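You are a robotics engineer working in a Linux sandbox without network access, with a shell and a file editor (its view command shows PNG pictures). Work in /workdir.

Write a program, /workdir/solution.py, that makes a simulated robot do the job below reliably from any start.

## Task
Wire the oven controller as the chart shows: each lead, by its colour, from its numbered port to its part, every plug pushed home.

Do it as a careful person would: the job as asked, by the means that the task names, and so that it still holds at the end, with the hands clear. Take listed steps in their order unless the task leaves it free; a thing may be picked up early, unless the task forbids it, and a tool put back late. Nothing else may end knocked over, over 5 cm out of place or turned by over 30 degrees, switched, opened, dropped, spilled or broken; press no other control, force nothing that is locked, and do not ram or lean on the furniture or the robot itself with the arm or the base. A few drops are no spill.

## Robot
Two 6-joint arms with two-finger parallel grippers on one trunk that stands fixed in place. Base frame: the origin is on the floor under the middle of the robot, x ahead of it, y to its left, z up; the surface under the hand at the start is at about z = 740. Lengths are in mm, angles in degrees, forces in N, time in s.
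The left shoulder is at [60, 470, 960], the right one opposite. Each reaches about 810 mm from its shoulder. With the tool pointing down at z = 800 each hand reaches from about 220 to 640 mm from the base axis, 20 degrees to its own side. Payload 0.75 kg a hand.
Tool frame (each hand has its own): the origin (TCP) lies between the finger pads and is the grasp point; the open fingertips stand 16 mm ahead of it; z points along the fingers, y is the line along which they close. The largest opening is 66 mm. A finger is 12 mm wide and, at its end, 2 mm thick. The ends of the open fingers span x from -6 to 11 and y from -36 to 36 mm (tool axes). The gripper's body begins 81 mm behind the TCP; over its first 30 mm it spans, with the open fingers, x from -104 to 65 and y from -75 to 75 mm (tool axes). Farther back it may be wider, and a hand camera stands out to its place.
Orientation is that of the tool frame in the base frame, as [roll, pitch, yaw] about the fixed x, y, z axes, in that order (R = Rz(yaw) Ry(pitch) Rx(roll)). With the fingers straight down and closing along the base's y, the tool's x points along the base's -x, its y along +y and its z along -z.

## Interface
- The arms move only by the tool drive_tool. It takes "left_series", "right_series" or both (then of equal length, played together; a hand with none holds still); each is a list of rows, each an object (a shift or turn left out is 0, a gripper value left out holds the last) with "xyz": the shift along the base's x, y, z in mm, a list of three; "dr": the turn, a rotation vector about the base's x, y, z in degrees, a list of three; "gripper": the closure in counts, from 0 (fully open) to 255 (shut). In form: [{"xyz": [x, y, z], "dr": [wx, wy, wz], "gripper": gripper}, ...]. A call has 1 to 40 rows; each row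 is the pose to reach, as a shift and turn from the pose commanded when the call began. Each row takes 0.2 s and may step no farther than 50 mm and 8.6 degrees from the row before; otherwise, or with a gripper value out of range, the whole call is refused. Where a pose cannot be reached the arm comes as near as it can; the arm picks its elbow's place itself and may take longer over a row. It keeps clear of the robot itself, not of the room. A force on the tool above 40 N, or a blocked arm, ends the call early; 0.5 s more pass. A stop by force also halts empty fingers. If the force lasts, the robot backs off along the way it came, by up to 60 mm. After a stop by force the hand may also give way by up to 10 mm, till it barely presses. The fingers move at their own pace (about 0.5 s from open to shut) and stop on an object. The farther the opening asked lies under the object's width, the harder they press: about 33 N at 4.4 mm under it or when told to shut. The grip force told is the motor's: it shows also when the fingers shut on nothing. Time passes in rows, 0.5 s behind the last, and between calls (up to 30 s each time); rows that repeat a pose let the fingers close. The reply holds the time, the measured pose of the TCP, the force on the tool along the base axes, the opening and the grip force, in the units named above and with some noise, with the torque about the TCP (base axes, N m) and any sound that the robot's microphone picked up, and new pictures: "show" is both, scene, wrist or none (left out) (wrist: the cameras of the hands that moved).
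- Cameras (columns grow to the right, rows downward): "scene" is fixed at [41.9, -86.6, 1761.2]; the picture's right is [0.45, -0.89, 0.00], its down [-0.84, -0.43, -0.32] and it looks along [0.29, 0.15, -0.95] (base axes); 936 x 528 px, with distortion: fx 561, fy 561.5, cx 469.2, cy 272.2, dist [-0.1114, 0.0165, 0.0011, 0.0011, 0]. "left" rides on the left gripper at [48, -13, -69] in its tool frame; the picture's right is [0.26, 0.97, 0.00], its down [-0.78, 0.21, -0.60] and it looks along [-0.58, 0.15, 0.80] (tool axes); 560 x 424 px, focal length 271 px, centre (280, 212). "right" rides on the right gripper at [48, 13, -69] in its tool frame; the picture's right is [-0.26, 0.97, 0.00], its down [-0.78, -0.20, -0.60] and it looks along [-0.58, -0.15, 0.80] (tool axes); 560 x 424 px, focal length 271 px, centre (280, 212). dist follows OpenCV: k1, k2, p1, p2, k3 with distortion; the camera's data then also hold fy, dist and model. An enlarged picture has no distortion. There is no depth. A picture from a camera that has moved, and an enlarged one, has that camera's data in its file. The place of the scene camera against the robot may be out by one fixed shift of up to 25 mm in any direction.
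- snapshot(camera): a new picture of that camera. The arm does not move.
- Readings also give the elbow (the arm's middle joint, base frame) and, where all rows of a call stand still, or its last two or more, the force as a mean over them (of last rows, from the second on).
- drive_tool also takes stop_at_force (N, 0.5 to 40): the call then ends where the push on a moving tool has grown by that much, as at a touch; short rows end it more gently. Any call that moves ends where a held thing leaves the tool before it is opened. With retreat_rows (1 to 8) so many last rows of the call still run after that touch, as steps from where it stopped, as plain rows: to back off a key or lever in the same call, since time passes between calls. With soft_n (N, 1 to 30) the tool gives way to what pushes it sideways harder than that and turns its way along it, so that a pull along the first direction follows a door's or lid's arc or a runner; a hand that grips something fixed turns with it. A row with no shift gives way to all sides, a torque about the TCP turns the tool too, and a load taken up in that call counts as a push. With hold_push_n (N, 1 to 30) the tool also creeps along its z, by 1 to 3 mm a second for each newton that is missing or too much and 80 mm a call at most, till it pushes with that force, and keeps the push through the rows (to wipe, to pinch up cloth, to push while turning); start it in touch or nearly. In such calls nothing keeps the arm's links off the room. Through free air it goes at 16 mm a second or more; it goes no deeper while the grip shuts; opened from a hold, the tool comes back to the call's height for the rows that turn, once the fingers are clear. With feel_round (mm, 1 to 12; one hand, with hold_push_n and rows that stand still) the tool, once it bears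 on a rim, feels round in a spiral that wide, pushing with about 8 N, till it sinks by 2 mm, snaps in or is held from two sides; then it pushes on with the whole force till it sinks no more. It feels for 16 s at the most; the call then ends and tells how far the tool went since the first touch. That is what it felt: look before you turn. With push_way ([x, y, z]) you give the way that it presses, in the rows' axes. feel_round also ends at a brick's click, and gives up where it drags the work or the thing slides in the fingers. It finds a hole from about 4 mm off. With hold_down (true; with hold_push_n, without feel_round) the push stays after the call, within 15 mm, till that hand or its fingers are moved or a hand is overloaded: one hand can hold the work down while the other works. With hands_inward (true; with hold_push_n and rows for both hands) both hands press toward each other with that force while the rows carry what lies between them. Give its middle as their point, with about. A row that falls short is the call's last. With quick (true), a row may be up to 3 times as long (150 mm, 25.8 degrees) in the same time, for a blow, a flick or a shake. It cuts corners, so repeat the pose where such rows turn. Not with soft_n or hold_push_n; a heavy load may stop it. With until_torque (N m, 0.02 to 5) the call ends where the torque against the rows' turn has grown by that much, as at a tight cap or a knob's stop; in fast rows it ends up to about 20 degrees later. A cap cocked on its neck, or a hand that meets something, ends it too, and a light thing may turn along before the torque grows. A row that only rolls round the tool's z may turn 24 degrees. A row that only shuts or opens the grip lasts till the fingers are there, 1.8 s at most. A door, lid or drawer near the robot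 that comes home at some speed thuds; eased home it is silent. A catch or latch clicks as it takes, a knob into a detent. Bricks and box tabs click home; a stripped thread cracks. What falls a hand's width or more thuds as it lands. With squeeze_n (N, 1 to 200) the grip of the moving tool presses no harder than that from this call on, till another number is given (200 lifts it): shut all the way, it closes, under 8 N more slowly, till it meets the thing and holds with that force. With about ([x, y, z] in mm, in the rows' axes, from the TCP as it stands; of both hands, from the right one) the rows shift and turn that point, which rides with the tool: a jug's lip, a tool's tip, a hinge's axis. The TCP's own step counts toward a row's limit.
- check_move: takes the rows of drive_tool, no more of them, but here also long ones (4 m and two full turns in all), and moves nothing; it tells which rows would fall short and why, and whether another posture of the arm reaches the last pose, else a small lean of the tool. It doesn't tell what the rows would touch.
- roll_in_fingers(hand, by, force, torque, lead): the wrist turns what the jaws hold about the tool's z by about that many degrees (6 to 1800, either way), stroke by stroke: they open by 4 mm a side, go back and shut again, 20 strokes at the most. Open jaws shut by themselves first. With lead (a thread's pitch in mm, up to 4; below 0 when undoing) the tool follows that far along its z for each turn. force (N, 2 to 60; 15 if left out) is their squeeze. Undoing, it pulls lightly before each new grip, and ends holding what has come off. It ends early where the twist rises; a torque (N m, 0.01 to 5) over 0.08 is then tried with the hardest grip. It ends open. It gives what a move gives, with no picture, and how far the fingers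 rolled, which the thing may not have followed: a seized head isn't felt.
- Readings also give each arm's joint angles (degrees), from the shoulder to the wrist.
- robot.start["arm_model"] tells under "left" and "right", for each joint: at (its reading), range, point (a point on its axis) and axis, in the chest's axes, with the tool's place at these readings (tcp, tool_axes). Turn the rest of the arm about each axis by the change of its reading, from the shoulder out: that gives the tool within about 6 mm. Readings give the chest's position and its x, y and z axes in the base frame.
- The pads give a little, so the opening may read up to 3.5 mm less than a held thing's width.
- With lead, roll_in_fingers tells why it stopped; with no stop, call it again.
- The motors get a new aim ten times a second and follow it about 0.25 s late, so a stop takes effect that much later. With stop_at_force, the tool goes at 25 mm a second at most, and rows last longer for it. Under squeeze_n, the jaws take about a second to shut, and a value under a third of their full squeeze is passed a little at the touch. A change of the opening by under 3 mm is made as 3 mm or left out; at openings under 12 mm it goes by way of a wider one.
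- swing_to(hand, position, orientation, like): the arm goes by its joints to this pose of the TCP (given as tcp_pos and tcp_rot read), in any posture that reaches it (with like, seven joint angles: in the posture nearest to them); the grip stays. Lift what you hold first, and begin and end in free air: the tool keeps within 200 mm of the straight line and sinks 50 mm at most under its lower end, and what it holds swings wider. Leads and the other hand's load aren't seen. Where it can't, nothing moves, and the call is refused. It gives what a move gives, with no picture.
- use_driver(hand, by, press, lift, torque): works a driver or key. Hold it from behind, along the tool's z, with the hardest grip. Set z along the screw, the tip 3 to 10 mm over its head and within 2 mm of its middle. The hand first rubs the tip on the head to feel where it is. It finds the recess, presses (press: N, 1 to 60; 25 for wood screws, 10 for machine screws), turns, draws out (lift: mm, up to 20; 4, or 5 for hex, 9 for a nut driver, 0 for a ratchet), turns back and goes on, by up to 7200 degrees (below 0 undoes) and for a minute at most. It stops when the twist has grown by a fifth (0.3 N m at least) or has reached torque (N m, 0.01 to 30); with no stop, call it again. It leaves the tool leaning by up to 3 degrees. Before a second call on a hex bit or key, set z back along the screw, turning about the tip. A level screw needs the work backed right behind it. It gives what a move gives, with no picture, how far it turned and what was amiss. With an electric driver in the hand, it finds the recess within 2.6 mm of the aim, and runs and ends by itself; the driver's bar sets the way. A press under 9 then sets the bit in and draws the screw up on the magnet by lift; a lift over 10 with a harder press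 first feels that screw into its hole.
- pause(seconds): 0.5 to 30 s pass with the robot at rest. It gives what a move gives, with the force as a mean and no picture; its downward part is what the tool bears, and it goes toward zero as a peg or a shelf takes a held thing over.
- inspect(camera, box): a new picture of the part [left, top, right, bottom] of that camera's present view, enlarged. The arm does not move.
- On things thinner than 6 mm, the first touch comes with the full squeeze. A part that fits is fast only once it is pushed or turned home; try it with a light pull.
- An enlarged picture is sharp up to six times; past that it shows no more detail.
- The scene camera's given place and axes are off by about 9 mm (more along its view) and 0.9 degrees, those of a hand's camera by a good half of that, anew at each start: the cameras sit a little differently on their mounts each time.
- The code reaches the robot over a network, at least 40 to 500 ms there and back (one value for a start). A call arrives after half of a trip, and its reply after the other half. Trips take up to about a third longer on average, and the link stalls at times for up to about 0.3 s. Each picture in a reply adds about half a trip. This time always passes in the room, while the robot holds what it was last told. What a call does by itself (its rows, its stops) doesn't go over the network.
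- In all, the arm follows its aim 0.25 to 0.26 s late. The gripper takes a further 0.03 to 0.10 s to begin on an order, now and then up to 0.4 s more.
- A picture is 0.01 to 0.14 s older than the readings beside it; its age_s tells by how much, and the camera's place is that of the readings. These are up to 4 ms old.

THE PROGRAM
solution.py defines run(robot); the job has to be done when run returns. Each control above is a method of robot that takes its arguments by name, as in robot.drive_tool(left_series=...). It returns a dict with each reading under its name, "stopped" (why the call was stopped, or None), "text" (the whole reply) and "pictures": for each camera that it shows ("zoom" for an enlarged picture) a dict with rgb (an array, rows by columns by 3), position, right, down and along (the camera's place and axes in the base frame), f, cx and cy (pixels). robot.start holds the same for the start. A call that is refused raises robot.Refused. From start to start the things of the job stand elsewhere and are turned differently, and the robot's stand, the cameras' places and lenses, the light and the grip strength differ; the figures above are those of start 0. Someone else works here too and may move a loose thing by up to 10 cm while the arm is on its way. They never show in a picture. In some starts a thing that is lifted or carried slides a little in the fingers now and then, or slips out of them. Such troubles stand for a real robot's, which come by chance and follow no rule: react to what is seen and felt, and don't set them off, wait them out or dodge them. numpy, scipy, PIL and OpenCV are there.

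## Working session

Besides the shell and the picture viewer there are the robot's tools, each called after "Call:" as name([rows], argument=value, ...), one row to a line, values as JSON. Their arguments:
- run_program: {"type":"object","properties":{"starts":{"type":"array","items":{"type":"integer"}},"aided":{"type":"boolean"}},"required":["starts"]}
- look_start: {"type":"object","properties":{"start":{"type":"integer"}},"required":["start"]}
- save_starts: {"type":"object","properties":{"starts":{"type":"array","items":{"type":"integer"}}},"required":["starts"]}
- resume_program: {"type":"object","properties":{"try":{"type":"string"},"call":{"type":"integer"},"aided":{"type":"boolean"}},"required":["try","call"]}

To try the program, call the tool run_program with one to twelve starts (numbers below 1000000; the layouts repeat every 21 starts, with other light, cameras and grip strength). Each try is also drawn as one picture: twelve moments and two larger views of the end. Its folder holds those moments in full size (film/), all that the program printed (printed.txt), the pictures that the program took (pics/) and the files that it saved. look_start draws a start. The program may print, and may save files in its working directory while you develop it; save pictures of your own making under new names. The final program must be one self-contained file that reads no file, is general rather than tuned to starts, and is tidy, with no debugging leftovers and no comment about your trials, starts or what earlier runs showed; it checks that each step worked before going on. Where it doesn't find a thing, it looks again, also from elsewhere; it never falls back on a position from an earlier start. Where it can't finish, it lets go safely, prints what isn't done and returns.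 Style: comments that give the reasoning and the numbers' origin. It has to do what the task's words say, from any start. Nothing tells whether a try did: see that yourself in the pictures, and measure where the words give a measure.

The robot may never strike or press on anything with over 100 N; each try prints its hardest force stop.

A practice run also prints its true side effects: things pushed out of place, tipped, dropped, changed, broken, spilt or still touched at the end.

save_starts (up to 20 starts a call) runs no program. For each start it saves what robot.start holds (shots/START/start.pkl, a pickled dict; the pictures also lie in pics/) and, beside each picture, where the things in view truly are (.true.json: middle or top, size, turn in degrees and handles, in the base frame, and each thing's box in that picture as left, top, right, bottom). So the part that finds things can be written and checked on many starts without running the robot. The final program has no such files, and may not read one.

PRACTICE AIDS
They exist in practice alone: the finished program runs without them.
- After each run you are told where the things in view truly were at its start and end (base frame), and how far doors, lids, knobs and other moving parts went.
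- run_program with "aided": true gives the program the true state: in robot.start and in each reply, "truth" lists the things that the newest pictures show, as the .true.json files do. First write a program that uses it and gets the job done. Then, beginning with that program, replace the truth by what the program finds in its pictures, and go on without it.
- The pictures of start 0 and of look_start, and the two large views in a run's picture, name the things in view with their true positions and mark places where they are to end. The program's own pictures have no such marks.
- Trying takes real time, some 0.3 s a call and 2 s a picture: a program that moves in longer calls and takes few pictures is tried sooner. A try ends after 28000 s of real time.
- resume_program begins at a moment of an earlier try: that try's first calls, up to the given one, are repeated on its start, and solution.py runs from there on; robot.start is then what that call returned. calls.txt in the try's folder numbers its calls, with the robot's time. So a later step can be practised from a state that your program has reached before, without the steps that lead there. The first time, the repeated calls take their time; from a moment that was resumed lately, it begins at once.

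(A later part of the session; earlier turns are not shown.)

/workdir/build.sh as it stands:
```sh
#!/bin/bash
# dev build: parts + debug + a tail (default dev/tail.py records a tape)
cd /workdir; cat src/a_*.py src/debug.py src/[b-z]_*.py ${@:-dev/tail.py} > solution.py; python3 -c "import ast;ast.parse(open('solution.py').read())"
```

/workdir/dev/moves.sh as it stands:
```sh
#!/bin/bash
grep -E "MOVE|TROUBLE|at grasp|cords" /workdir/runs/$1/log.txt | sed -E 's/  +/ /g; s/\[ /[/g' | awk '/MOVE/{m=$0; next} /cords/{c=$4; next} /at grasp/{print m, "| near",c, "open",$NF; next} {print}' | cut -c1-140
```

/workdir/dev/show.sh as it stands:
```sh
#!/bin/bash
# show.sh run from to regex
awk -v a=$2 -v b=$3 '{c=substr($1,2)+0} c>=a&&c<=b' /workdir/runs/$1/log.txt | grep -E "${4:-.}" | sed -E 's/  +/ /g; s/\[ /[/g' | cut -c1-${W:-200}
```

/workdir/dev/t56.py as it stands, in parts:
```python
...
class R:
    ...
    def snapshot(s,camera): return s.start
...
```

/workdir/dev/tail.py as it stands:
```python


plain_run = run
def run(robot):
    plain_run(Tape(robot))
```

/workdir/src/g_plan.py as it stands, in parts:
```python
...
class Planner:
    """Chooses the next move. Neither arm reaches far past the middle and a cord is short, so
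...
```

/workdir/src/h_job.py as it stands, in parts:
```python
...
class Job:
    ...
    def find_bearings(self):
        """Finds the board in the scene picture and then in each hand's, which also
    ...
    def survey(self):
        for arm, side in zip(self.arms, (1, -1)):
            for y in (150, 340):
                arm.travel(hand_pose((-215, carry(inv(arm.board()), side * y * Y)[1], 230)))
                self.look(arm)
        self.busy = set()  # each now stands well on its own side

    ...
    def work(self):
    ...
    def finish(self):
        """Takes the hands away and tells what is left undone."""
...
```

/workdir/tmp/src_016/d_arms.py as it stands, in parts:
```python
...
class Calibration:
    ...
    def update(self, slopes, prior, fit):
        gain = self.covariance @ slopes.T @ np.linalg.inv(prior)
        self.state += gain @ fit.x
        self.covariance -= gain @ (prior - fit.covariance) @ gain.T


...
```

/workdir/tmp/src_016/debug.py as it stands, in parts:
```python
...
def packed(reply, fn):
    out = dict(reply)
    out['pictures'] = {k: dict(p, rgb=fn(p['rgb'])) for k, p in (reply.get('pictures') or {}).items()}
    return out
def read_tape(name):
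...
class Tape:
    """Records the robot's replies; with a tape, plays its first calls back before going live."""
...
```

```bash
cd /workdir && W=220 dev/show.sh 016_start28 112 162 'send|miss|TROUB|MOVE|plugs'; W=220 dev/show.sh 016_start28 712 727 'send|miss|TROUB|MOVE|plugs'
```

```text
[112 183s] send right 1 [-162.08 -481.43 33.35] q [3. 12. 140. -3. 24. 156.] lag [-0.66 0.74 0.16 1.5 -1.2 -1.75] F [3.1 0.6 4.9] 27.9 
[113 184s] send right 2 [-164.8 -478.99 30.21] q [3. 13. 141. -2. 23. 155.] lag [-0.37 0.75 0.29 1.26 -1.34 -1.54] F [2.1 0.5 6.8] 27.9 
[113 184s] miss [0.2 -0.1 0.2 0.09 0.12 0.21]
[114 185s] send right 2 [-163.42 -480.05 17.97] q [3. 16. 141. -3. 20. 156.] lag [-0.32 0.72 -0.05 1.73 -1.21 -1.67] F [-3.1 -1.2 5.8] 27.9 
[114 185s] miss [-0.18 -0.33 0.13 1.47 -0.95 0.47]
[115 186s] send right 1 [-163.3 -479.8 17.67] q [3. 16. 141. -3. 20. 156.] lag [-0.27 0.65 -0.06 1.4 -1.1 -1.62] F [-5. -0.2 8.4] 12.5 
[116 188s] send right 6 [-116.01 -452.61 30.09] q [8. 18. 130. -3. 28. 160.] lag [-0.22 0.37 -0.26 1.62 -0.81 -1.49] F [-8.6 -2.2 3.7] 12.5 
[116 188s] miss [-0.06 -0.1 -0.01 1.12 -0.79 -0.91]
[117 189s] send right 2 [-115.86 -451.22 46.2 ] q [8. 16. 129. -3. 32. 160.] lag [-0.42 -1.61 -0.15 1.2 -0.68 -1.74] F [-1.9 -0.9 -9.3] 12.5 
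[117 189s] miss [0.16 0.15 -0.02 0.15 1.39 -1.87]
[118 190s] send right 2 [-115.56 -451.28 65.47] q [8. 12. 129. -3. 35. 160.] lag [-0.54 -1.78 0.02 1.14 -0.9 -1.48] F [-1. -0.9 -8.1] 12.5 
[118 190s] miss [0.06 0.16 0.07 0.45 1.32 -0.58]
[119 191s] send right 2 [-116.72 -450.95 84.28] q [8. 9. 128. -2. 39. 159.] lag [-0.62 -1.58 -0.07 0.73 -1.05 -1.14] F [0. 0.9 -9.4] 12.5 
[119 191s] miss [0.31 0.22 0.38 -0.7 1.66 0.24]
[120 192s] send right 2 [-116.44 -452.27 101.67] q [8. 7. 128. -3. 42. 160.] lag [-0.71 -1.52 -0.18 1.18 -0.83 -1.71] F [-1. -1.3 -9.4] 12.5 
[120 192s] miss [-0.09 0.01 -0.15 -0.43 0.34 -0.35]
[121 193s] send right 2 [-115.73 -451.97 120.02] q [8. 4. 126. -3. 46. 160.] lag [-0.8 -1.49 -0.06 1.32 -0.88 -1.94] F [0.2 -1.5 -9.4] 12.5 
[121 193s] miss [-0.06 -0.02 -0.04 0.29 0.64 0.02]
[122 195s] send right 8 [-114.15 -468.4 120.32] q [5. 4. 127. -2. 46. 119.] lag [-0.54 -0.23 -0.02 0.98 -0.5 -1.29] F [7. 1.5 0.4] 12.5 
[122 195s] miss [0.25 -0.37 0.1 0.43 -0.26 0.31]
[123 197s] send right 8 [-114.67 -483.93 118.08] q [2. 4. 127. -2. 46. 78.] lag [-0.39 0.63 -0.44 0.41 -0.15 -0.65] F [-7.3 0.3 1.1] 12.5 
[123 197s] miss [0.35 0.07 0.29 -1.24 0.37 -1.92]
[124 200s] send right 8 [-114.29 -499.35 117.57] q [-1. 5. 126. -2. 46. 38.] lag [-0.35 0.57 -0.73 0.18 -0.01 -0.74] F [-10.1 1.8 -0.7] 12.5 
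[124 200s] miss [0.24 0.17 -0.18 -1.53 0.62 -1.47]
[125 202s] send right 8 [-110.53 -515.37 120.08] q [-4. 5. 125. -2. 47. -3.] lag [0.04 0.35 -0.41 -0.81 -0.46 0.47] F [-6.3 1.5 2.1] 12.5 
[125 202s] miss [0.82 0.26 0.17 0.32 0.63 0.08]
[126 203s] send right 2 [-109.74 -514.86 104.5 ] q [-4. 7. 126. -2. 43. -3.] lag [0.22 0.51 0.01 -0.74 -0.36 0.3 ] F [1.9 -1.4 5.9] 12.5 
[126 203s] miss [0.03 -0.53 -0.19 0.86 0.64 0.44]
[127 204s] send right 2 [-109.15 -514.67 88.27] q [-4. 9. 127. -2. 40. -3.] lag [-0. 0.31 0.17 -0.9 -0.32 0.65] F [2.6 0.9 5.5] 12.5 
[127 204s] miss [0.13 -0.28 0.26 1.51 0.96 0.22]
[128 205s] send right 2 [-110.04 -515.12 73.51] q [-4. 12. 128. -2. 37. -3.] lag [0.14 0.51 0.15 -1.25 -0.51 1.17] F [2.4 0.1 5.3] 12.5 
[128 205s] miss [0.3 -0.22 0.22 0.68 0.62 1.48]
[129 206s] send right 2 [-110.07 -515.28 57.13] q [-4. 14. 128. -2. 34. -3.] lag [0.39 0.46 0.21 -1.5 -0.56 1.45] F [2.3 -0.9 5.2] 12.5 
[129 206s] miss [0.35 -0.16 0.17 0.72 0.59 1.12]
[130 207s] send right 2 [-111.08 -515.45 40.7 ] q [-4. 17. 129. -3. 31. -2.] lag [0.23 0.54 -0.03 -1. -0.36 1.12] F [3.2 -1.6 5.4] 12.5 
[130 207s] miss [-0.05 -0.17 0.39 -0.23 0.55 0.7 ]
[131 208s] send right 3 [-111.37 -515.51 19.54] q [-4. 21. 129. -3. 27. -2.] lag [0.04 0.68 -0.64 -1.16 -0.58 1.29] F [-3.2 0.6 10.4] 12.5 
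[131 208s] miss [0.12 -0.07 0.13 -0.52 0.49 1.54]
[132 210s] send right 1 [-110.99 -516.28 19.01] q [-4. 21. 129. -3. 27. -2.] lag [0.09 0.57 -0.62 -0.88 -0.4 0.58] F [-2.2 -0.5 4.4] 20.1 
[133 212s] send right 3 [-110.07 -516.57 65.72] q [-4. 13. 128. -3. 35. -2.] lag [0.19 -1.16 -0.63 -0.8 -0.14 0.94] F [2. -1.3 -7.5] 19.9 
[133 212s] miss [-0.09 -0.42 0.28 0.98 -0.3 1.7 ]
[134 213s] send right 4 [-133.83 -514.59 118.58] q [-4. 1. 131. -3. 45. 2.] lag [0.24 -1.47 0.07 -0.76 0.21 0.96] F [11.3 -1.5 -4.6] 65.7 
[134 213s] miss [-0.11 -0.42 -0.02 2.1 -0.48 -1.42]
[135 213s] plugs y[-110. -514. -89.] y[-52. -185. -23.] g[-268. -539. 169.] g[-92. -621. 20.] r[-90. 294. 32.] r[-62. 251. 32.] w[-101. 145. 27.] b[-146. 4. -32.] w[-78. 99. 29.] b[-113. 42. -29.]
[135 213s] MOVE green [-267.87 -538.96 169.05] right (30, 0) [-172. -588. 0.] 6.33 (-1, 566)
[136 215s] send right 5 [-291.64 -534.23 121.63] q [-17. -29. 159. -3. 47. 1.] lag [1. 0.09 0.04 -0.77 -0.17 1.53] F [10.3 -1.7 -3.9] 65.7 
[136 215s] miss [-0.13 -0.31 -0.02 -0.82 -2.26 1.63]
[137 215s] plugs g[-267. -538. 168.] g[-93. -622. 19.] y[-110. -514. -89.] y[-52. -185. -23.] r[-90. 294. 32.] r[-62. 251. 32.] w[-101. 145. 27.] b[-146. 4. -32.] w[-78. 99. 29.] b[-113. 42. -29.]
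[137 215s] MOVE green [-267.29 -537.95 168.37] right (30, 0) [-172. -588. 0.] 6.33 (-1, 566)
[138 218s] send right 30 [-285.73 -534.9 104.52] q [-4. -15. 154. -14. 49. 65.] lag [-16.42 29.51 -16.79 15.79 8.34 100.19] F [-8.3 -0.3 0.5] 27.7 
[138 218s] miss [28.59 -18.62 121.25 -23.07 6.54 38.85]
[139 219s] send right 1 [-285.53 -534.9 104.62] q [-4. -15. 154. -14. 49. 65.] lag [1.09 0.83 -0.22 -0.88 -0.26 1.52] F [-7.8 -1.1 -0.3] 27.7 
[140 220s] send right 3 [-279.49 -532.34 151.29] q [-3. -23. 148. -12. 62. 64.] lag [1.17 -0.24 0.06 -0.85 -0.64 1.06] F [1. -1.8 -8.6] 27.7 
[140 220s] miss [-0.05 -0.04 -0.42 2.16 -0.15 2.24]
[140 220s] TROUBLE the right hand was held back
[140 220s] MOVE green [-267.29 -537.95 168.37] right (25, 0) [-172. -588. 0.] 6.41 (-1, 566)
[141 222s] send right 9 [-288.69 -530.68 121.63] q [-15. -28. 157. -2. 48. 2.] lag [0.71 -1.14 1.18 -0.86 -1.56 1.24] F [9.4 -0.9 -1.8] 65.7 
[141 222s] miss [0.42 1.23 0.12 1.61 0.44 1.63]
[142 222s] plugs g[-267. -538. 168.] g[-93. -622. 19.] y[-110. -514. -89.] y[-52. -185. -23.] r[-90. 294. 32.] r[-62. 251. 32.] w[-101. 145. 27.] b[-146. 4. -32.] w[-78. 99. 29.] b[-113. 42. -29.]
[142 222s] MOVE green [-266.74 -538.38 167.68] right (25, 0) [-172. -588. 0.] 6.39 (-1, 566)
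[143 225s] send right 30 [-285.51 -533.59 105.47] q [-9. -17. 155. -9. 48. 53.] lag [-13.51 26.89 -13.12 12.64 3.9 111.04] F [-7.7 -0.7 -0.8] 27.7 
[143 225s] miss [25.91 -21.12 128.17 -22.23 8.09 39.78]
[144 226s] send right 1 [-285.33 -533.63 105.55] q [-9. -17. 155. -9. 48. 53.] lag [0.72 -0.23 0.85 -0.85 -1.39 1.33] F [-6. -0.1 -0.6] 27.7 
[145 227s] send right 3 [-280.65 -532.29 148.17] q [-8. -24. 150. -9. 60. 53.] lag [0.3 -1.82 0.46 -0.44 -0.6 0.45] F [2.2 -0.1 -10.3] 27.7 
[145 227s] miss [-0.42 -0.05 0.07 1.52 0.04 -2.08]
[145 227s] TROUBLE the right hand was held back
[145 227s] MOVE green [-266.74 -538.38 167.68] right (20, 0) [-172. -588. 0.] 6.47 (-1, 566)
[146 229s] send right 8 [-287.82 -531.7 120.41] q [-14. -28. 158. -4. 47. 5.] lag [-1.18 -1.84 1.69 0.76 -1.69 -1.77] F [10.3 -0.9 -1.1] 65.7 
[146 229s] miss [-1.11 0.63 -0.1 1.92 -0.18 0.41]
[147 229s] plugs g[-267. -539. 168.] g[-92. -622. 19.] y[-110. -514. 80.] y[-52. -185. -23.] r[-90. 294. 32.] r[-62. 251. 32.] w[-101. 145. 27.] b[-146. 4. -32.] w[-78. 99. 29.] b[-113. 42. -29.]
[147 229s] MOVE green [-266.72 -538.64 167.83] right (20, 0) [-172. -588. 0.] 6.83 (-1, 566)
[148 231s] send right 31 [-287.96 -532.07 110. ] q [-9. -25. 159. -9. 44. 38.] lag [3.24 30.89 -13.01 -3.97 2.37 160.53] F [1.3 -2.4 6.7] 27.7 
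[148 231s] miss [31.8 8.9 149.03 -24.64 4.79 44.43]
[149 232s] send right 1 [-288.16 -532.07 109.9 ] q [-9. -25. 159. -9. 44. 38.] lag [-1.04 -0.68 1.32 0.56 -1.56 -1.32] F [-0.2 -2.4 6.4] 27.7 
[150 233s] send right 3 [-288.27 -531.04 150.43] q [-8. -33. 154. -8. 57. 37.] lag [-0.85 -2.62 0.59 0.82 -0.5 -0.94] F [2.2 2. -10.1] 27.7 
[150 233s] miss [-0.01 0.48 0.58 -0.6 -0.64 -4.39]
[150 233s] TROUBLE the right hand was held back
[150 233s] MOVE green [-266.72 -538.64 167.83] right (30, 0) [-172. -588. 0.] 7.19 (-1, 566)
[151 235s] send right 6 [-292.79 -531.55 115.8 ] q [-15. -27. 159. -3. 47. 3.] lag [-1.94 -0.6 1.35 1.62 -1.3 -2.62] F [-0.1 1.9 7.8] 65.7 
[151 235s] miss [-0.4 1.29 0.3 -3.09 0.19 -4.2 ]
[152 235s] plugs g[-268. -538. 168.] g[-93. -622. 19.] y[-110. -514. 80.] y[-52. -185. -23.] r[-90. 294. 32.] r[-62. 251. 32.] w[-101. 145. 27.] b[-146. 4. -32.] w[-78. 99. 29.] b[-113. 42. -29.]
[152 235s] MOVE green [-267.71 -538.02 168.33] right (30, 0) [-172. -588. 0.] 7.19 (-1, 566)
[153 238s] send right 30 [-287.91 -532.95 105.7 ] q [-8. -18. 155. -10. 48. 49.] lag [-15.96 29.08 -16.59 14.47 8.44 112.75] F [-8.4 0.1 -0.9] 27.7 
[153 238s] miss [33.13 -22.91 130.94 -24.84 8.56 40.03]
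[154 239s] send right 1 [-287.73 -533.07 105.78] q [-8. -18. 155. -10. 48. 49.] lag [-1.87 -1.92 1.04 1.53 -1.19 -2.44] F [-7.7 -0.5 -1.5] 27.7 
[155 240s] send right 3 [-284.17 -531.53 149.47] q [-7. -25. 150. -9. 61. 48.] lag [-1.87 -3.23 0.78 1.62 -0.94 -2.46] F [1.3 -1.1 -9.5] 27.7 
[155 240s] miss [-0.02 0.23 0.19 0.44 -0.07 -1. ]
[155 240s] TROUBLE the right hand was held back
[155 240s] MOVE yellow [-52.16 -184.79 -23.45] right (8, 0) [-152. -444. 25.] 4.89 (-1, 445)
[156 244s] send right 17 [-60.49 -210.17 128.58] q [39. 26. 91. -4. 59. 2.] lag [-0.33 -0.72 0.18 2.58 -0.38 -1.71] F [-9.5 -8.8 0.7] 65.7 
[156 244s] miss [0.25 -1.81 -0.12 10.21 -10.12 8.58]
[157 244s] plugs g[-268. -538. 168.] g[-93. -622. 19.] y[-110. -514. 80.] r[-90. 294. 32.] r[-62. 251. 32.] w[-101. 145. 27.] b[-146. 4. -32.] w[-78. 99. 29.] b[-113. 42. -29.]
[158 246s] send right 5 [-166.12 -212.72 200.12] q [48. 8. 104. -3. 65. 2.] lag [-0.41 -2.67 1.21 2.66 -0.46 -1.03] F [10.1 9.7 -1.9] 65.7 
[158 246s] miss [-0.03 -0.11 0.48 1.09 1.39 0.12]
[159 246s] plugs y[-77. -256. 43.] g[-268. -538. 168.] g[-93. -622. 19.] y[-110. -514. 80.] r[-90. 294. 32.] r[-62. 251. 32.] w[-101. 145. 27.] b[-146. 4. -32.] w[-78. 99. 29.] b[-113. 42. -29.]
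[159 246s] MOVE yellow [-77.16 -256.28 42.86] right (8, 0) [-152. -444. 25.] 4.89 (-1, 445)
[160 248s] send right 5 [-97.08 -269.48 119.89] q [35. 18. 107. -3. 53. 3.] lag [-0.73 -0.72 1.42 2.76 -1. -1.5 ] F [0.7 1.3 5.8] 65.7 
[160 248s] miss [-0.24 0.15 -0.2 -0.05 0.25 -0.11]
[161 248s] plugs y[-77. -256. 43.] g[-268. -538. 168.] g[-93. -622. 19.] y[-110. -514. 80.] r[-90. 294. 32.] r[-62. 251. 32.] w[-101. 145. 27.] b[-146. 4. -32.] w[-78. 99. 29.] b[-113. 42. -29.]
[161 248s] MOVE yellow [-77.15 -256.13 43.48] right (8, 0) [-152. -444. 25.] 4.89 (-1, 445)
[162 249s] send right 4 [-75.33 -260.14 66.46] q [34. 23. 111. -2. 35. -7.] lag [-0.57 -0.41 0.92 4.15 -0.43 -3.58] F [2.1 2.3 4.6] 27.7 
[162 249s] miss [-0.39 -0.83 -1.02 2.08 -3.76 1.48]
[712 941s] send left 8 [-185.78 412.13 224.22] q [10. -19. 128. -1. 68. 9.] lag [0.42 -0.63 0.14 -0.45 -0.1 0.63] F [8.1 -2.4 -0.8] 65.5 
[712 941s] miss [-0.02 -0.26 -0.07 1.43 1.49 2.42]
[713 943s] send right 8 [-221.04 -352.88 198.32] q [36. -16. 131. -3. 62. 2.] lag [-1.11 -0.48 0.01 2.92 -0.65 -2.39] F [-8.2 -5. -1.5] 65.9 
[713 943s] miss [-0.55 -0.02 -0.86 3.41 -5.5 -1.68]
[714 943s] plugs g[-268. -538. 168.] g[-93. -622. 19.]
[714 943s] MOVE green [-267.71 -538.02 168.33] right (20, 0) [-192. -348. -25.] 24.52 None
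[715 947s] send right 10 [-284.68 -528.19 119.64] q [-13. -28. 158. -3. 46. 5.] lag [-3.73 -1.41 1.3 3.28 0.03 -5.51] F [-0.3 1.6 7.1] 65.9 
[715 947s] miss [-0.37 -0.01 -0.45 6.04 3. -0.36]
[716 947s] plugs g[-268. -538. 168.] g[-92. -622. 19.]
[716 947s] MOVE green [-267.62 -538.11 168.47] right (20, 0) [-192. -348. -25.] 24.51 None
[717 950s] send right 31 [-285.24 -530.95 110.72] q [-7. -25. 159. -10. 44. 44.] lag [-0.73 28.15 -12.58 -0.5 3.65 150.96] F [0.3 -0.7 5.5] 27.9 
[717 950s] miss [31.01 8.99 144.74 -21.01 5.34 45.16]
[718 950s] send right 1 [-285.35 -530.86 110.63] q [-7. -25. 159. -10. 44. 45.] lag [-3.6 -2.42 0.95 2.99 0.3 -4.85] F [1.6 -1.4 4.5] 27.9 
[719 952s] send right 3 [-287.13 -527.23 149.82] q [-6. -33. 154. -9. 57. 42.] lag [-3.55 -3.91 -0.12 2.88 1.52 -4.44] F [1.7 -1.9 -9.1] 27.9 
[719 952s] miss [0.46 0.67 0.68 -2.35 1.69 -5.71]
[719 952s] TROUBLE the right hand was held back
[719 952s] MOVE green [-267.62 -538.11 168.47] right (25, 0) [-192. -348. -25.] 24.59 None
[720 954s] send right 6 [-289.46 -528.9 116.39] q [-14. -29. 159. -3. 45. 3.] lag [-5.07 -1.34 0.34 3.54 1.95 -6.39] F [-0.7 1.4 7.1] 65.9 
[720 954s] miss [-0.49 -0.98 0.34 1.16 2.37 -3.61]
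[721 954s] plugs g[-267. -538. 168.] g[-93. -622. 19.]
[721 954s] MOVE green [-267.37 -538.17 168.36] right (25, 0) [-192. -348. -25.] 24.57 None
[722 957s] send right 30 [-287.42 -533.63 106.05] q [-8. -18. 155. -10. 48. 52.] lag [-19.82 24.86 -14.22 17.58 7.09 105.18] F [-8.9 0.4 -0.9] 27.9 
[722 957s] miss [26.77 -20.04 130.3 -23.56 7.8 40.36]
[723 958s] send right 1 [-287.31 -533.81 106.25] q [-8. -18. 155. -10. 48. 52.] lag [-4.85 -2.57 0.11 3.25 2.1 -5.92] F [-7.1 2.1 -1.6] 27.9 
[724 959s] send right 3 [-284.93 -530.74 150.4 ] q [-8. -25. 150. -8. 61. 49.] lag [-4.89 -3.44 -0.26 3.06 2.28 -5.39] F [2. -0.3 -9.4] 27.9 
[724 959s] miss [0.55 0.36 0.6 -0.78 1.56 -0.53]
[724 959s] TROUBLE the right hand was held back
[724 959s] MOVE green [-267.37 -538.17 168.36] right (30, 0) [-192. -348. -25.] 24.86 None
[725 962s] send right 8 [-287. -530.58 119.56] q [-16. -30. 160. -2. 45. 2.] lag [-5.05 -1.59 -0.75 2.86 4.11 -5.65] F [10.6 -1.8 -0.6] 65.9 
[725 962s] miss [-0.31 -2.75 0.17 3.37 0.75 -0.44]
[726 962s] plugs g[-267. -538. 168.] g[-92. -622. 19.]
[726 962s] MOVE green [-267.17 -538.37 168.27] right (30, 0) [-192. -348. -25.] 24.88 None
[727 969s] send right 30 [-254.21 -544.89 75.71] q [-26. 15. 134. 7. 64. 157.] lag [-0.91 -3.5 2.84 -0.96 -2.64 1.43] F [-5.4 2.6 4.7] 27.9 
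[727 969s] miss [7.3 0.98 -1.73 8.32 -3.03 10.04]
```

```bash
cd /workdir && for s in 33 39 40 38; do echo == $s; dev/moves.sh 016_start$s | sed -E 's/\.[0-9]+//g; s/MOVE //; s/ None//' | cut -c1-110; done
```

```text
== 33
[18 23s] green [-92 -361 -31] right (0, 0) [-112. -612. 0.] 5 (-1, 549) | near False open 12
[33 46s] green [-45 -312 15] right (20, 0) [-112. -540. -25.] 11 (-1, 549) | near True open 12
[70 89s] yellow [-60 -277 53] right (8, 0) [-112. -468. 0.] 6 (-1, 445) | near True open 12
[104 130s] yellow [-64 -211 50] right (0, 0) [-232. -444. -25.] 7 (-1, 445) | near True open 12
[143 178s] white [-82 120 -5] left (8, 0) [-112. 228. 0.] 6 (1, 130) | near False open 12
[158 199s] white [-86 71 -21] left (8, 0) [-112. 132. 0.] 3 (1, 130) | near False open 12
[179 228s] blue [-149 -184 67] right (15, 0) [-192. 12. 0.] 8 | near True open 12
[216 274s] blue [-63 -272 -21] right (25, 0) GAS 5 | near False open 12
[253 320s] blue [-197 3 49] left (20, 0) port 1 2 | near False open 12
[292 369s] white [-110 132 1] left (30, 0) [-112. -108. 0.] 12 | near False open 12
[307 393s] white [-108 211 68 ] left (30, 0) [-112. -60. -25.] 9 | near False open 12
[324 423s] white [-111 -110 -43] right (20, 0) ALARME 6 | near False open 12
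[361 470s] white [-102 -73 71] right (25, 0) port 5 2 | near False open 12
[402 525s] red [-117 298 6] left (8, 0) [-212. -36. 0.] 13 | near False open 12
[423 554s] red [-207 156 38] left (20, 0) port 3 7 | near False open 12
[461 605s] red [-200 -44 -57] right (20, 0) FAISCA 2 | near True open 12
[570 738s] yellow [-178 -276 -77] right (30, 0) [-152. 84. 25.] 11 | near True open 12
[613 795s] yellow [-133 -317 -81 ] right (30, 0) port 4 6 | near True open 12
[628 820s] TROUBLE the right hand was held back
[630 822s] yellow [-136 -307 -72] right (25, 0) port 4 6 | near True open 12
[691 897s] yellow [-161 81 17] left (25, 0) SONDA 2 | near False open 12
[740 960s] green [-125 -262 -90] right (30, 0) [-172. 84. 25.] 15 | near True open 12
[789 1029s] green [-189 -113 -91] left (30, 0) port 2 7 | near False open 12
[828 1077s] green [-98 74 -5] left (25, 0) FONTE 2 | near True open 12
[852 1110s] TROUBLE the left hand was held back
[854 1111s] green [-99 81 -13] left (20, 0) FONTE 2 | near True open 1
[864 1124s] TROUBLE the fingers closed to 1 mm, not on the green barrel
[868 1129s] green [-103 103 0] left (30, 0) FONTE 2 | near True open 0
[878 1142s] TROUBLE the fingers closed to 0 mm, not on the green barrel
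[882 1148s] green [-101 116 7] left (25, 0) FONTE 3 | near True open 0
[892 1161s] TROUBLE the fingers closed to 0 mm, not on the green barrel
[896 1167s] green [-103 87 -18] left (20, 0) FONTE 3 | near True open 12
[976 1263s] blue [-105 176 151] left (20, 0) port 1 3 | near False open 12
== 39
[20 25s] green [-142 -394 -19] right (0, 0) [-112. -612. 0.] 5 (-1, 549) | near False open 12
[35 44s] green [-123 -356 55] right (0, 0) [-112. -564. -25.] 3 (-1, 549) | near True open 12
[69 85s] yellow [-114 -167 -27] right (8, 0) [-112. -468. 25.] 7 (-1, 445) | near False open 12
[84 107s] yellow [-109 -455 -36. ] right (0, 0) [-112. -516. -25.] 10 (-1, 445) | near False open 12
[100 129s] yellow [-82 -129 51] right (25, 0) [-112. -444. -25.] 4 (-1, 445) | near True open 12
[147 184s] blue [-176 -118 83] right (30, 0) [-212. -12. 0.] 8 | near True open 12
[182 230s] blue [-218 -13 36] left (25, 0) port 1 5 | near True open 12
[244 300s] blue [-55 -122 16] right (30, 0) GAS 2 | near False open 12
[285 349s] white [-65 140 24] left (30, 0) [-232. -132. 0.] 11 | near False open 12
[303 376s] yellow [-161 -393 -64] right (0, 0) [-152. -492. 25.] 8 (-1, 445) | near False open 12
[321 403s] yellow [-33 -245 -37] right (20, 0) [-112. -444. -25.] 8 (-1, 445) | near True open 12
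[360 448s] yellow [-121 -431 -79] right (0, 0) [-112. -516. -25.] 9 (-1, 445) | near False open 12
[375 471s] yellow [-134 -411 -108] right (0, 0) [-112. -492. 0.] 10 (-1, 445) | near True open 12
[409 514s] yellow [-112 -432 -87] right (0, 0) [-192. -468. 25.] 9 (-1, 445) | near False open 12
[426 542s] yellow [-170 -403 -78 ] right (0, 0) [-212. -516. 25.] 11 (-1, 445) | near False open 12
[450 578s] yellow [-184 -163 -170] right (0, 0) [-152. -444. -25.] 7 (-1, 445) | near False open 12
[467 609s] yellow [-138 -385 -12] right (0, 0) [-112. -492. 0.] 11 (-1, 445) | near False open 12
[485 631s] yellow [-107 -383 13] right (0, 0) [-132. -468. 25.] 11 (-1, 445) | near False open 12
[503 652s] yellow [-110 -404 6] right (0, 0) [-152. -468. 25.] 12 (-1, 445) | near False open 12
[519 672s] yellow [-65 -332 -34] right (30, 0) [-152. -444. -25.] 9 (-1, 445) | near False open 12
[537 698s] white [-111 154 42 ] left (30, 0) port 5 8 | near False open 12
[606 786s] white [-230 -132 -65] right (20, 0) ALARME 2 | near False open 12
[646 838s] red [-109 285 18] left (8, 0) [-232. -36. 25.] 11 | near False open 12
[705 917s] red [-239 113 40] left (30, 0) port 3 5 | near False open 12
[743 964s] red [-216 -45 -60] right (20, 0) FAISCA 4 | near False open 12
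[783 1015s] yellow [-155 -437 -62] right (8, 0) [-232. -84. -25.] 17 | near True open 12
[830 1071s] yellow [-203 -264 175] right (0, 0) [-212. -156. -25.] 12 | near False open 12
[849 1108s] yellow [-221 -91 -159] left (15, 180) [-192. 132. 0.] 13 | near True open 12
[890 1170s] yellow [-245 -79 141] left (15, 180) [-212. 36. 25.] 9 | near True open 12
[923 1213s] yellow [-226 28 52] left (30, 0) port 4 6 | near True open 12
[958 1257s] TROUBLE the yellow plug has shifted too far in the fingers
[960 1259s] yellow [-240 40 42] left (25, 0) port 4 7 | near False open 12
[999 1306s] yellow [-127 86 146 ] left (0, 180) [-112. 156. 0.] 5 | near True open 12
[1029 1348s] yellow [-126 150 77] left (25, 0) SONDA 2 | near False open 12
[1071 1401s] green [-111. -557 -44] right (0, 0) [-212. -348. 0.] 21 | near False open 12
[1087 1426s] green [-117 -603 -39] right (0, 0) [-192. -444. 0.] 18 | near False open 12
[1105 1450s] green [-205 -357 32] right (0, 0) [-232. -108. 25.] 16 | near True open 12
[1146 1496s] green [-188 -424 -58 ] right (0, 0) [-212. -204. -25.] 13 | near True open 12
[1181 1541s] green [-235 -105 23] left (8, 0) [-112. 132. 25.] 11 | near False open 12
[1196 1565s] green [-201 -199 -75] left (30, 0) port 2 6 | near False open 12
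[1234 1608s] green [-112 132 31] left (20, 0) FONTE 2 | near False open 12
== 40
[18 30s] green [-130 -374 -14] right (0, 0) [-112. -516. 0.] 5 (-1, 445) | near False open 12
[33 55s] green [-108 -324 6] right (0, 0) [-112. -468. -25.] 3 (-1, 445) | near False open 12
[51 86s] red [-166 260 -1] left (0, 0) [-112. 396. 0.] 5 (1, 339) | near False open 12
[66 110s] red [-162 214 -41] left (0, 0) [-112. 348. 0.] 3 (1, 339) | near False open 12
[81 134s] white [-94 89 3] left (8, 0) [-112. 300. 0.] 5 (1, 235) | near False open 12
[96 159s] white [-86 45 -47] left (8, 0) [-112. 252. 25.] 3 (1, 235) | near False open 12
[114 192s] yellow [-124 -196 58] right (15, 0) [-112. -324. 0.] 6 (-1, 245) | near True open 12
[144 237s] yellow [-156 -154 59] right (15, 0) [-112. -252. 0.] 3 (-1, 245) | near True open 12
[179 296s] blue [-54 -74 -2] right (30, 0) GAS 7 | near True open 12
[234 378s] blue [-51 -29 28] left (30, 0) port 1 3 | near True open 12
[288 460s] yellow [-112 -252 9] right (30, 0) [-232. -60. 0.] 12 | near False open 12
[303 493s] yellow [-101 -320 -28. ] right (30, 0) [-112. -108. 25.] 8 | near False open 12
[321 526s] green [-134 -474 -74] right (0, 0) [-112. -564. 25.] 8 (-1, 445) | near False open 12
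[338 558s] green [-95 -437 -52 ] right (0, 0) [-152. -468. -25.] 5 (-1, 445) | near False open 12
[359 599s] yellow [-130 -167 68] right (20, 0) [-232. -204. -25.] 11 | near True open 12
[392 655s] yellow [-237 -123 62] left (15, 180) [-172. 132. 0.] 10 | near True open 12
[434 722s] yellow [-178 -178 -13] left (30, 0) port 4 6 | near False open 12
[475 786s] green [-220 -333 -67] right (0, 0) [-112. -468. 25.] 7 (-1, 445) | near False open 12
[490 815s] green [-121 -455 -20 ] right (0, 0) [-152. -564. 0.] 8 (-1, 445) | near False open 12
[508 845s] green [-69 -358 -51] right (8, 0) [-112. -444. 0.] 5 (-1, 445) | near False open 12
[536 898s] yellow [-202 -195 89] left (15, 180) [-112. 156. 0.] 6 | near True open 12
[581 967s] yellow [-110 155 31] left (20, 0) SONDA 2 | near False open 12
[622 1031s] white [-111 248 31. ] left (8, 0) [-212. -108. 25.] 13 | near False open 12
[640 1065s] green [-181 -312 -40] right (0, 0) [-192. -468. 25.] 9 (-1, 445) | near False open 12
[657 1095s] green [-170 -453 -4] right (0, 0) [-112. -540. 25.] 11 (-1, 445) | near False open 12
[672 1121s] green [-149 -152 50] right (15, 0) [-152. -492. 0.] 5 (-1, 445) | near True open 12
[719 1190s] white [-216 19 91] left (30, 0) port 5 7 | near False open 12
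[735 1225s] TROUBLE the white plug does not sit well in the fingers
[737 1228s] white [-224 -5 54] left (25, 0) port 5 7 | near True open 12
[795 1315s] white [-183 -373 -57] right (25, 0) ALARME 2 | near True open 12
[851 1402s] green [-148 -492 -17] right (8, 0) [-212. -156. 55.] 17 | near False open 12
[868 1433s] green [-154 -465 18] right (0, 0) [-212. -252. -25.] 13 | near False open 12
[888 1470s] green [-213 -166 17] left (30, 0) [-232. 84. 0.] 14 | near True open 12
[975 1618s] green [-285 -121 -12] left (0, 0) [-112. 12. -25.] 9 | near False open 12
[990 1644s] green [-241 83 53] left (20, 0) FONTE 5 | near False open 12
[1029 1706s] green [-121 12 -44] left (20, 0) port 2 2 | near False open 12
[1070 1769s] red [-114 347 2] left (0, 0) [-232. 156. 0.] 15 | near False open 12
[1085 1797s] red [-117 384 29] left (0, 0) [-112. 228. 25.] 12 | near False open 12
[1102 1827s] red [-225 160 -50] left (0, 0) [-232. -84. 25.] 10 | near False open 12
[1120 1860s] red [-137 204 50] left (30, 0) port 3 6 | near True open 12
[1179 1950s] red [-235 -79 -57] right (20, 0) FAISCA 4 | near False open 12
== 38
[20 25s] green [-63 -376 28] right (8, 0) [-112. -612. 0.] 5 (-1, 549) | near False open 12
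[35 45s] green [-87 -337 53] right (0, 0) [-112. -564. -25.] 4 (-1, 549) | near True open 12
[69 85s] yellow [-73 -206 -24] right (0, 180) [-112. -468. 25.] 6 (-1, 445) | near False open 12
[85 123s] yellow [-142 -464 -159] right (0, 180) [-112. -492. 25.] 11 (-1, 445) | near True open 12
[114 166s] yellow [-40 -148 75] right (0, 0) [-152. -444. 25.] 5 (-1, 445) | near True open 12
[157 213s] white [-88 136 -14] left (8, 0) [-172. 204. -25.] 9 (1, 130) | near False open 12
[172 232s] red [-75 267 21] left (0, 0) [-112. 348. 0.] 6 (1, 256) | near True open 12
[203 266s] red [-55 221 5] left (20, 0) [-112. 276. 0.] 3 (1, 256) | near False open 12
[220 288s] white [-103 87 -20] left (8, 0) [-112. 156. 0.] 5 (1, 130) | near False open 12
[244 320s] blue [-132 -147 65] right (15, 0) [-192. 36. 0.] 8 | near True open 12
[283 367s] blue [-195 32 37] left (25, 0) port 1 5 | near False open 12
[323 416s] blue [-69 -239 -49] right (25, 0) GAS 2 | near False open 12
[362 464s] white [-112 156 4] left (30, 0) [-112. -108. 0.] 12 | near False open 12
[377 487s] white [-146 212 47] left (30, 0) [-112. -60. -25.] 9 | near True open 12
[415 534s] white [-114 -107 -36] right (20, 0) ALARME 6 | near False open 12
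[451 577s] white [-90 -68 46] right (25, 0) port 5 2 | near False open 12
[491 624s] red [-135 34 89] left (15, 180) [-212. -36. 25.] 9 | near True open 12
[560 708s] red [-193 63 90] left (25, 0) port 3 6 | near False open 12
[603 763s] yellow [-162 -304 -75] right (0, 0) [-112. -420. 25.] 8 (-1, 350) | near True open 12
[642 810s] yellow [-219 -199 61] right (0, 0) [-172. -372. 0.] 5 (-1, 350) | near True open 12
[696 876s] red [-186 -3 105] right (20, 0) FAISCA 2 | near True open 12
[757 944s] yellow [-166 -332 43] right (0, 0) [-212. -12. -25.] 11 | near True open 12
[802 995s] yellow [-114 -327 -45] right (30, 0) port 4 6 | near False open 12
[843 1045s] yellow [-178 -31 -37] left (25, 0) SONDA 2 | near True open 12
[905 1113s] green [-111 -563 -28] right (0, 0) [-212. -324. 0.] 21 | near False open 12
[921 1137s] green [-121 -597 -39] right (0, 0) [-192. -396. 25.] 19 | near False open 12
[939 1161s] green [-211 -339 42] right (0, 0) [-232. -60. 25.] 16 | near True open 12
[980 1207s] green [-183 -381 -54 ] right (0, 0) [-212. -156. -25.] 13 | near False open 12
[996 1235s] green [-236 -61 14] left (0, 0) [-112. 132. 0.] 11 | near False open 12
[1011 1258s] green [-205 -150 -74] left (30, 0) port 2 6 | near False open 12
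[1051 1305s] green [-112 127 18] left (25, 0) FONTE 2 | near False open 12
```

```bash
cd /workdir && W=150 dev/show.sh 016_start33 820 980 'picture|TROUB|MOVE|hover|grasp|seat|heard' | cut -c1-120 | head -70; cat dev/pics.py
```

```text
[824 1073s] picture left 271
[824 1073s] seat port 2 0.41
[824 1073s] MOVE green [-168.26 84.31 14.12] left (25, 0) FONTE 2.68 None
[826 1075s] picture left 271
[826 1075s] MOVE green [-97.36 74.38 -5.56] left (25, 0) FONTE 2.68 None
[828 1077s] picture left 271
[828 1077s] MOVE green [-98.29 74.57 -5.09] left (25, 0) FONTE 2.68 None
[830 1080s] picture left 271
[830 1080s] hover [0.39 0.33 0.15 0.34 -1.52] 79 0.81
[836 1089s] at grasp [-1.18 -0.8 -0.41 0.56 -8.24 6.19] 28.0 12.8
[837 1091s] send left 6 [-154.91 81.57 39.54] q [62. 32. 107. -40. 33. 85.] lag [0.6 -1.92 -0.7 0.96 1.11 -0.34] F [6.9 
[852 1110s] picture left 271
[852 1110s] TROUBLE the left hand was held back
[852 1110s] MOVE green [-98.23 81.2 -13.65] left (20, 0) FONTE 2.72 None
[854 1111s] picture left 271
[854 1111s] MOVE green [-99.52 81.25 -13.06] left (20, 0) FONTE 2.72 None
[856 1114s] picture left 271
[856 1114s] hover [-1.49 2.03 7.59 -0.75 -2.25] 77 0.78
[862 1122s] at grasp [-0.39 -0.06 0.5 0.63 -0.21 1.67] 28.0 1.9
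[864 1124s] TROUBLE the fingers closed to 1.9 mm, not on the green barrel
[866 1127s] picture left 271
[866 1127s] MOVE green [-103.59 103.96 0.15] left (30, 0) FONTE 2.83 None
[868 1129s] picture left 271
[868 1129s] MOVE green [-103.59 103.96 0.15] left (30, 0) FONTE 2.83 None
[870 1133s] picture left 271
[870 1133s] hover [-1.17 1.71 6.04 -0.24 4.25] 73 0.74
[876 1140s] at grasp [-0.17 -0.38 -0.2 0.74 -3.06 1.48] 28.0 0.0
[878 1142s] TROUBLE the fingers closed to 0.0 mm, not on the green barrel
[880 1146s] picture left 271
[880 1146s] MOVE green [-101.26 116.43 5.13] left (25, 0) FONTE 3.18 None
[882 1148s] picture left 271
[882 1148s] MOVE green [-101.64 116.77 7.65] left (25, 0) FONTE 3.18 None
[884 1151s] picture left 271
[884 1151s] hover [1.27 -0.44 -0.21 -6.27 0.86] 76 0.77
[890 1159s] at grasp [0.21 -0.02 -0.2 0.69 -0.74 0.05] 28.0 0.0
[892 1161s] TROUBLE the fingers closed to 0.0 mm, not on the green barrel
[894 1164s] picture left 271
[894 1164s] MOVE green [-104.4 87.88 -20.34] left (20, 0) FONTE 3.22 None
[896 1167s] picture left 271
[896 1167s] MOVE green [-103.46 87.85 -18.97] left (20, 0) FONTE 3.22 None
[898 1169s] picture left 271
[898 1169s] hover [0.09 -0.04 0.21 0.19 -1.27] 86 0.87
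[903 1176s] at grasp [-0.16 -0.34 0.28 1.5 -0.7 0.27] 28.0 12.5
[925 1200s] picture left 716
[927 1202s] picture left 271
[944 1220s] send left 2 [-24.31 309.55 48.53] q [25. 24. 122. -57. 17. 74.] lag [-0.22 -0.75 -0.83 -0.47 0.22 0.51] F [-
[950 1228s] picture left 271
[950 1228s] seat FONTE 0.5
[953 1232s] picture right 271
[953 1232s] seat ALARME -0.12
[953 1232s] seat FAISCA None
[955 1234s] picture right 271
[955 1234s] seat FAISCA 0.28
[955 1234s] seat GAS None
[957 1237s] picture right 271
[957 1237s] seat GAS -0.05
[957 1237s] seat port 5 0.49
[959 1240s] picture right 271
[959 1240s] seat port 4 -0.21
[959 1240s] seat port 3 -0.19
[962 1246s] picture left 271
[962 1246s] seat port 2 -0.49
[962 1246s] seat port 1 None
[964 1248s] picture left 271
[964 1248s] seat port 1 None
[966 1251s] picture left 271
[966 1251s] seat port 1 None
[968 1253s] picture left 271
[968 1253s] seat port 1 None
[970 1255s] picture left 271
# pics.py run cols scale call... : montage of tape pictures (nearest picture at or after the call), hand pictures turned upright
import sys,pickle,cv2,numpy as np; sys.path.insert(0,'.'); from lib0 import stream
T=stream(sys.argv[1]+'/tape.pkl'); cols,sc=int(sys.argv[2]),float(sys.argv[3]); ims=[]
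for n in map(int,sys.argv[4:]):
    while not T[n][2]['pictures']: n+=1
    k,p=next(iter(T[n][2]['pictures'].items())); im=cv2.imdecode(p['rgb'],1)[...,::-1]
    if k!='scene': im=im[::-1,::-1]
    im=cv2.resize(np.ascontiguousarray(im),(int(560*sc),int(560*sc*im.shape[0]/im.shape[1])),interpolation=cv2.INTER_CUBIC if sc*560>im.shape[1] else cv2.INTER_AREA)
    cv2.putText(im,f'{n} {k}',(5,15),0,.5,(0,255,255),1); ims.append(im)
H=max(i.shape[0] for i in ims);W=ims[0].shape[1]; M=np.zeros(((len(ims)+cols-1)//cols*H,cols*W,3),np.uint8)
for k,i in enumerate(ims): M[k//cols*H:k//cols*H+i.shape[0],k%cols*W:k%cols*W+W]=i
cv2.imwrite('tmp/m.png',M)
```

```bash
cd /workdir && python3 dev/pics.py runs/016_start33 3 0.9 740 789 828 852 856 866 884 894 962; W=170 dev/show.sh 016_start33 836 851 'send' | sed -E 's/q \[.*\] F/F/'
```

```text
[836 1089s] send left 1 [-103.56 67.43 25.04] F [-3.8 5.3 12.3] 12.8 
[837 1091s] send left 6 [-154.91 81.57 39.54] F [6.9 -11. -6.7] 12.5 heard: pop
[838 1092s] send left 2 [-155.83 81.26 54.35] F [1.6 -4. -7.7] 12.2 
[839 1093s] send left 2 [-155.49 81.01 69.73] F [4.1 -8.1 -8.2] 12.2 
[840 1094s] send left 2 [-156.19 82.07 85.65] F [1.6 0.9 -9.1] 12.2 
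[841 1095s] send left 2 [-155.92 82.57 103.03] F [0.7 -0.3 -9.9] 12.2 
[842 1096s] send left 2 [-155.23 82.05 118.14] F [1.5 -0.2 -9. ] 12.2 
[843 1098s] send left 2 [-149.68 97.57 117.82] F [7.7 -14.6 -6.7] 12.2 
[844 1099s] send left 2 [-142.18 114.37 117.77] F [6.6 -12.8 -5.7] 12.2 
[845 1100s] send left 2 [-136.71 129.16 117.8 ] F [8.2 -16.3 -6.5] 12.2 
[846 1101s] send left 2 [-131.64 138.7 121.84] F [11.5 -26.1 -8.4] 12.2 
[847 1102s] send left 5 [-114.73 91.61 46.18] F [1.3 -3.8 5.1] 12.2 
[848 1104s] send left 4 [-110.9 82.77 27.46] F [-6.1 9.2 8.3] 11.8 
[849 1105s] send left 1 [-111.82 81.14 25.85] F [-3.9 6.9 4.1] 21.8 
[850 1106s] send left 3 [-120.41 79.44 68.02] F [2.4 -3.3 -8.9] 21.8 
[851 1110s] send left 12 [-130.1 94.47 117.87] F [-9.3 10.9 -0.4] 65.6 
```

View /workdir/tmp/m.png

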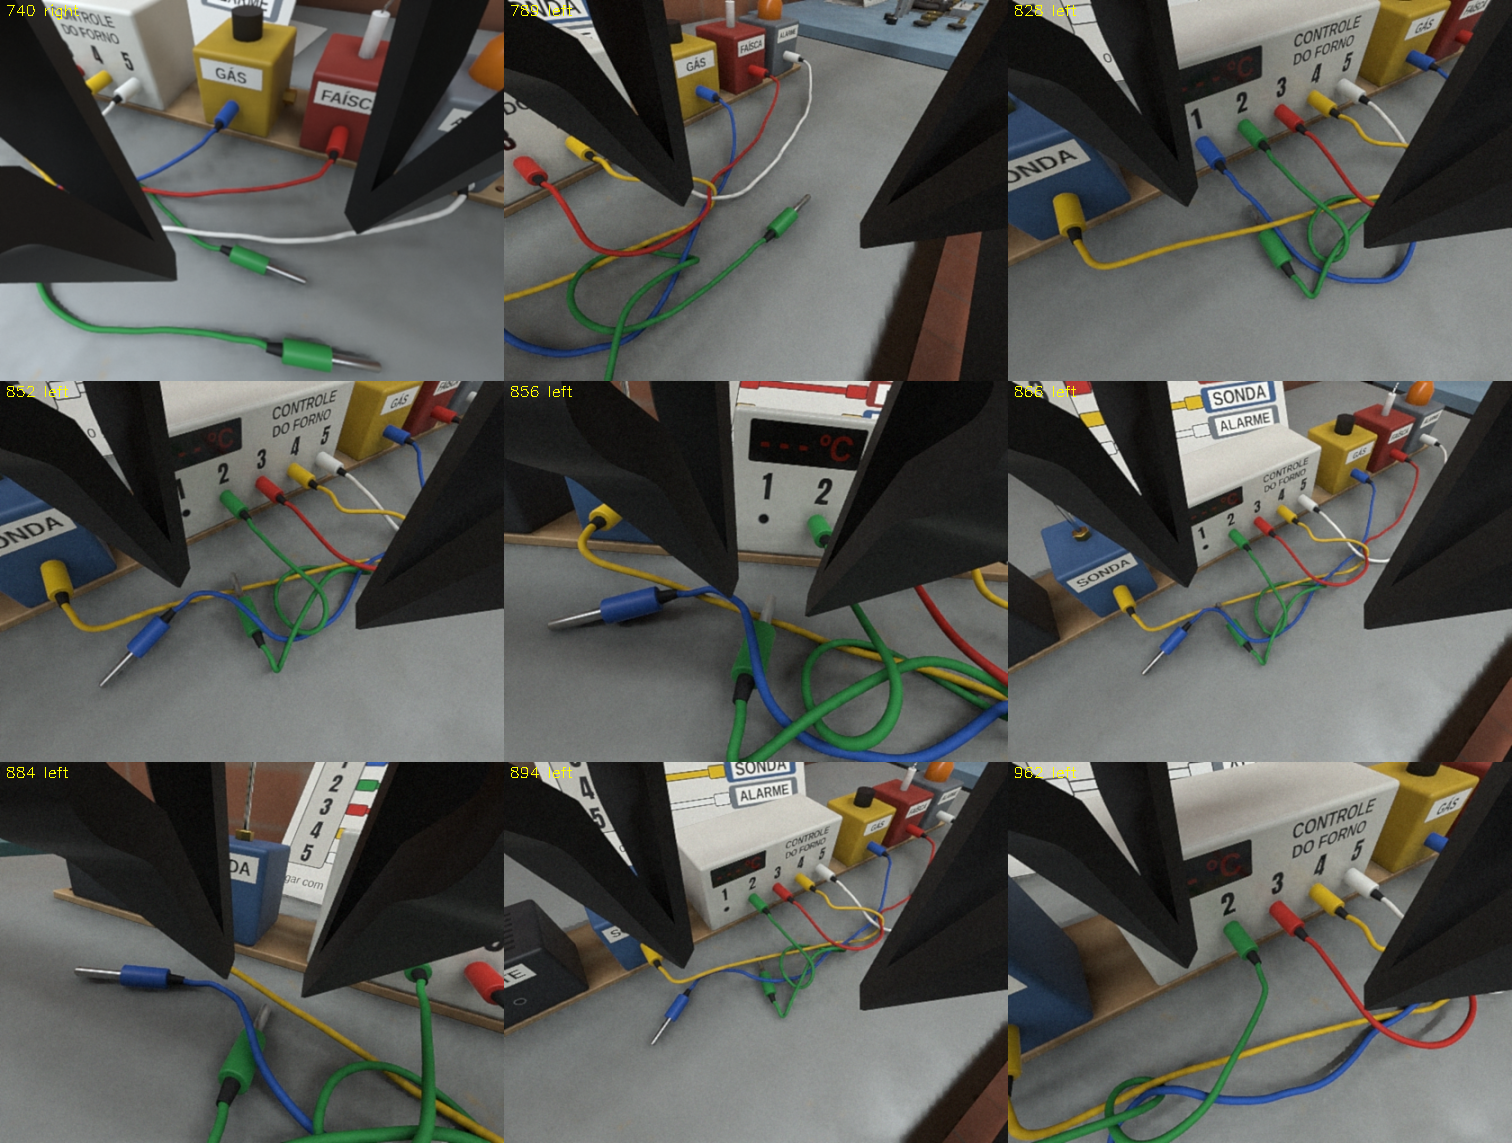

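```bash
cd /workdir && cat > dev/tail_resume.py <<'EOF'


def resume(robot, run_name, wired):
    first = packed(read_tape(f'/workdir/runs/{run_name}/tape00.pkl')[0][2], lambda b: cv2.imdecode(b, 1))
    t = Tape(robot)
    start = dict(first); start.update({k: v for k, v in t.start.items() if k != 'pictures'}); start['pictures'] = {}
    for cam in ('scene', 'left', 'right'):
        r = t.snapshot(camera=cam); start['pictures'][cam] = r['pictures'][cam]
        start.update({k: v for k, v in r.items() if k != 'pictures'})
    t.start = start
    job = Job(t)
    try:
        job.find_bearings()
        job.wired.update(wired); job.snapped.update(wired)
        job.chart = {"blue": ("port 1", "GAS"), "green": ("port 2", "FONTE"), "red": ("port 3", "FAISCA"), "yellow": ("port 4", "SONDA"), "white": ("port 5", "ALARME")}
        job.survey()
        job.planner = Planner(job.arms, job.table, job.chart, job.wired)
        job.work()
    except Trouble as trouble:
        print("Giving up:", trouble)
    job.finish()
EOF
cat > tmp/tail_r.py <<'EOF'
def run(robot):
    resume(robot, '016_start25', {'port 1':'blue','GAS':'blue','port 3':'red','FAISCA':'red','port 5':'white','ALARME':'white'})
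EOF
./build.sh dev/tail_resume.py tmp/tail_r.py; sed -n '568,573p' runs/016_start25/calls.txt | cut -c1-150
```

```text
568 952.4 s snapshot
569 956.9 s drive_tool
570 957.4 s snapshot
571 962.1 s drive_tool
572 962.6 s snapshot
573 965.2 s drive_tool
```

Call:
resume_program(try="016_start25", call=570, aided=true)

```text
start 25: the program ran to its end; ended at 1674 s after 421 calls; force stops 1, the hardest at 40 N; side effects: none; picture: runs/018_start25/film.png
truly, at the start (base frame, mm): red lead middle [341.0, 336.0, 743.0]; red plug middle [461.0, 287.0, 747.0], turned -124.0 degrees; red plug middle [433.0, 244.0, 747.0], turned -124.0 degrees; white lead middle [293.0, 124.0, 743.0]; white plug middle [424.0, 108.0, 747.0], turned -108.0 degrees; white plug middle [408.0, 59.0, 747.0], turned -108.0 degrees; blue lead middle [298.0, -126.0, 743.0]; blue plug middle [399.0, -45.0, 747.0], turned -62.0 degrees; blue plug middle [423.0, -90.0, 747.0], turned -61.0 degrees; yellow lead middle [291.0, -231.0, 744.0]; yellow plug middle [419.0, -186.0, 747.0], turned -84.0 degrees; yellow plug middle [421.0, -243.0, 747.0], turned -82.0 degrees; green lead middle [325.0, -364.0, 743.0]; green plug middle [448.0, -316.0, 747.0], turned -78.0 degrees; green plug middle [454.0, -369.0, 747.0], turned -83.0 degrees; wiring chart middle [745.0, 75.0, 873.0], turned -84.0 degrees
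truly, at the end (base frame, mm): red lead middle [382.0, -128.0, 758.0]; red plug middle [491.0, 20.0, 780.0], turned -90.0 degrees; red plug middle [491.0, -280.0, 780.0], turned -90.0 degrees; white lead middle [384.0, -218.0, 756.0]; white plug middle [491.0, -375.0, 780.0], turned -90.0 degrees; blue lead middle [379.0, -36.0, 755.0]; blue plug middle [491.0, 100.0, 780.0], turned -90.0 degrees; blue plug middle [491.0, -175.0, 780.0], turned -90.0 degrees; yellow lead middle [399.0, 77.0, 775.0]; green lead middle [376.0, 191.0, 756.0]; green plug middle [491.0, 330.0, 780.0], turned -90.0 degrees; green plug middle [491.0, 60.0, 780.0], turned -90.0 degrees
Trying again: the yellow plug has shifted too far in the fingers
All ten plugs are home.
```

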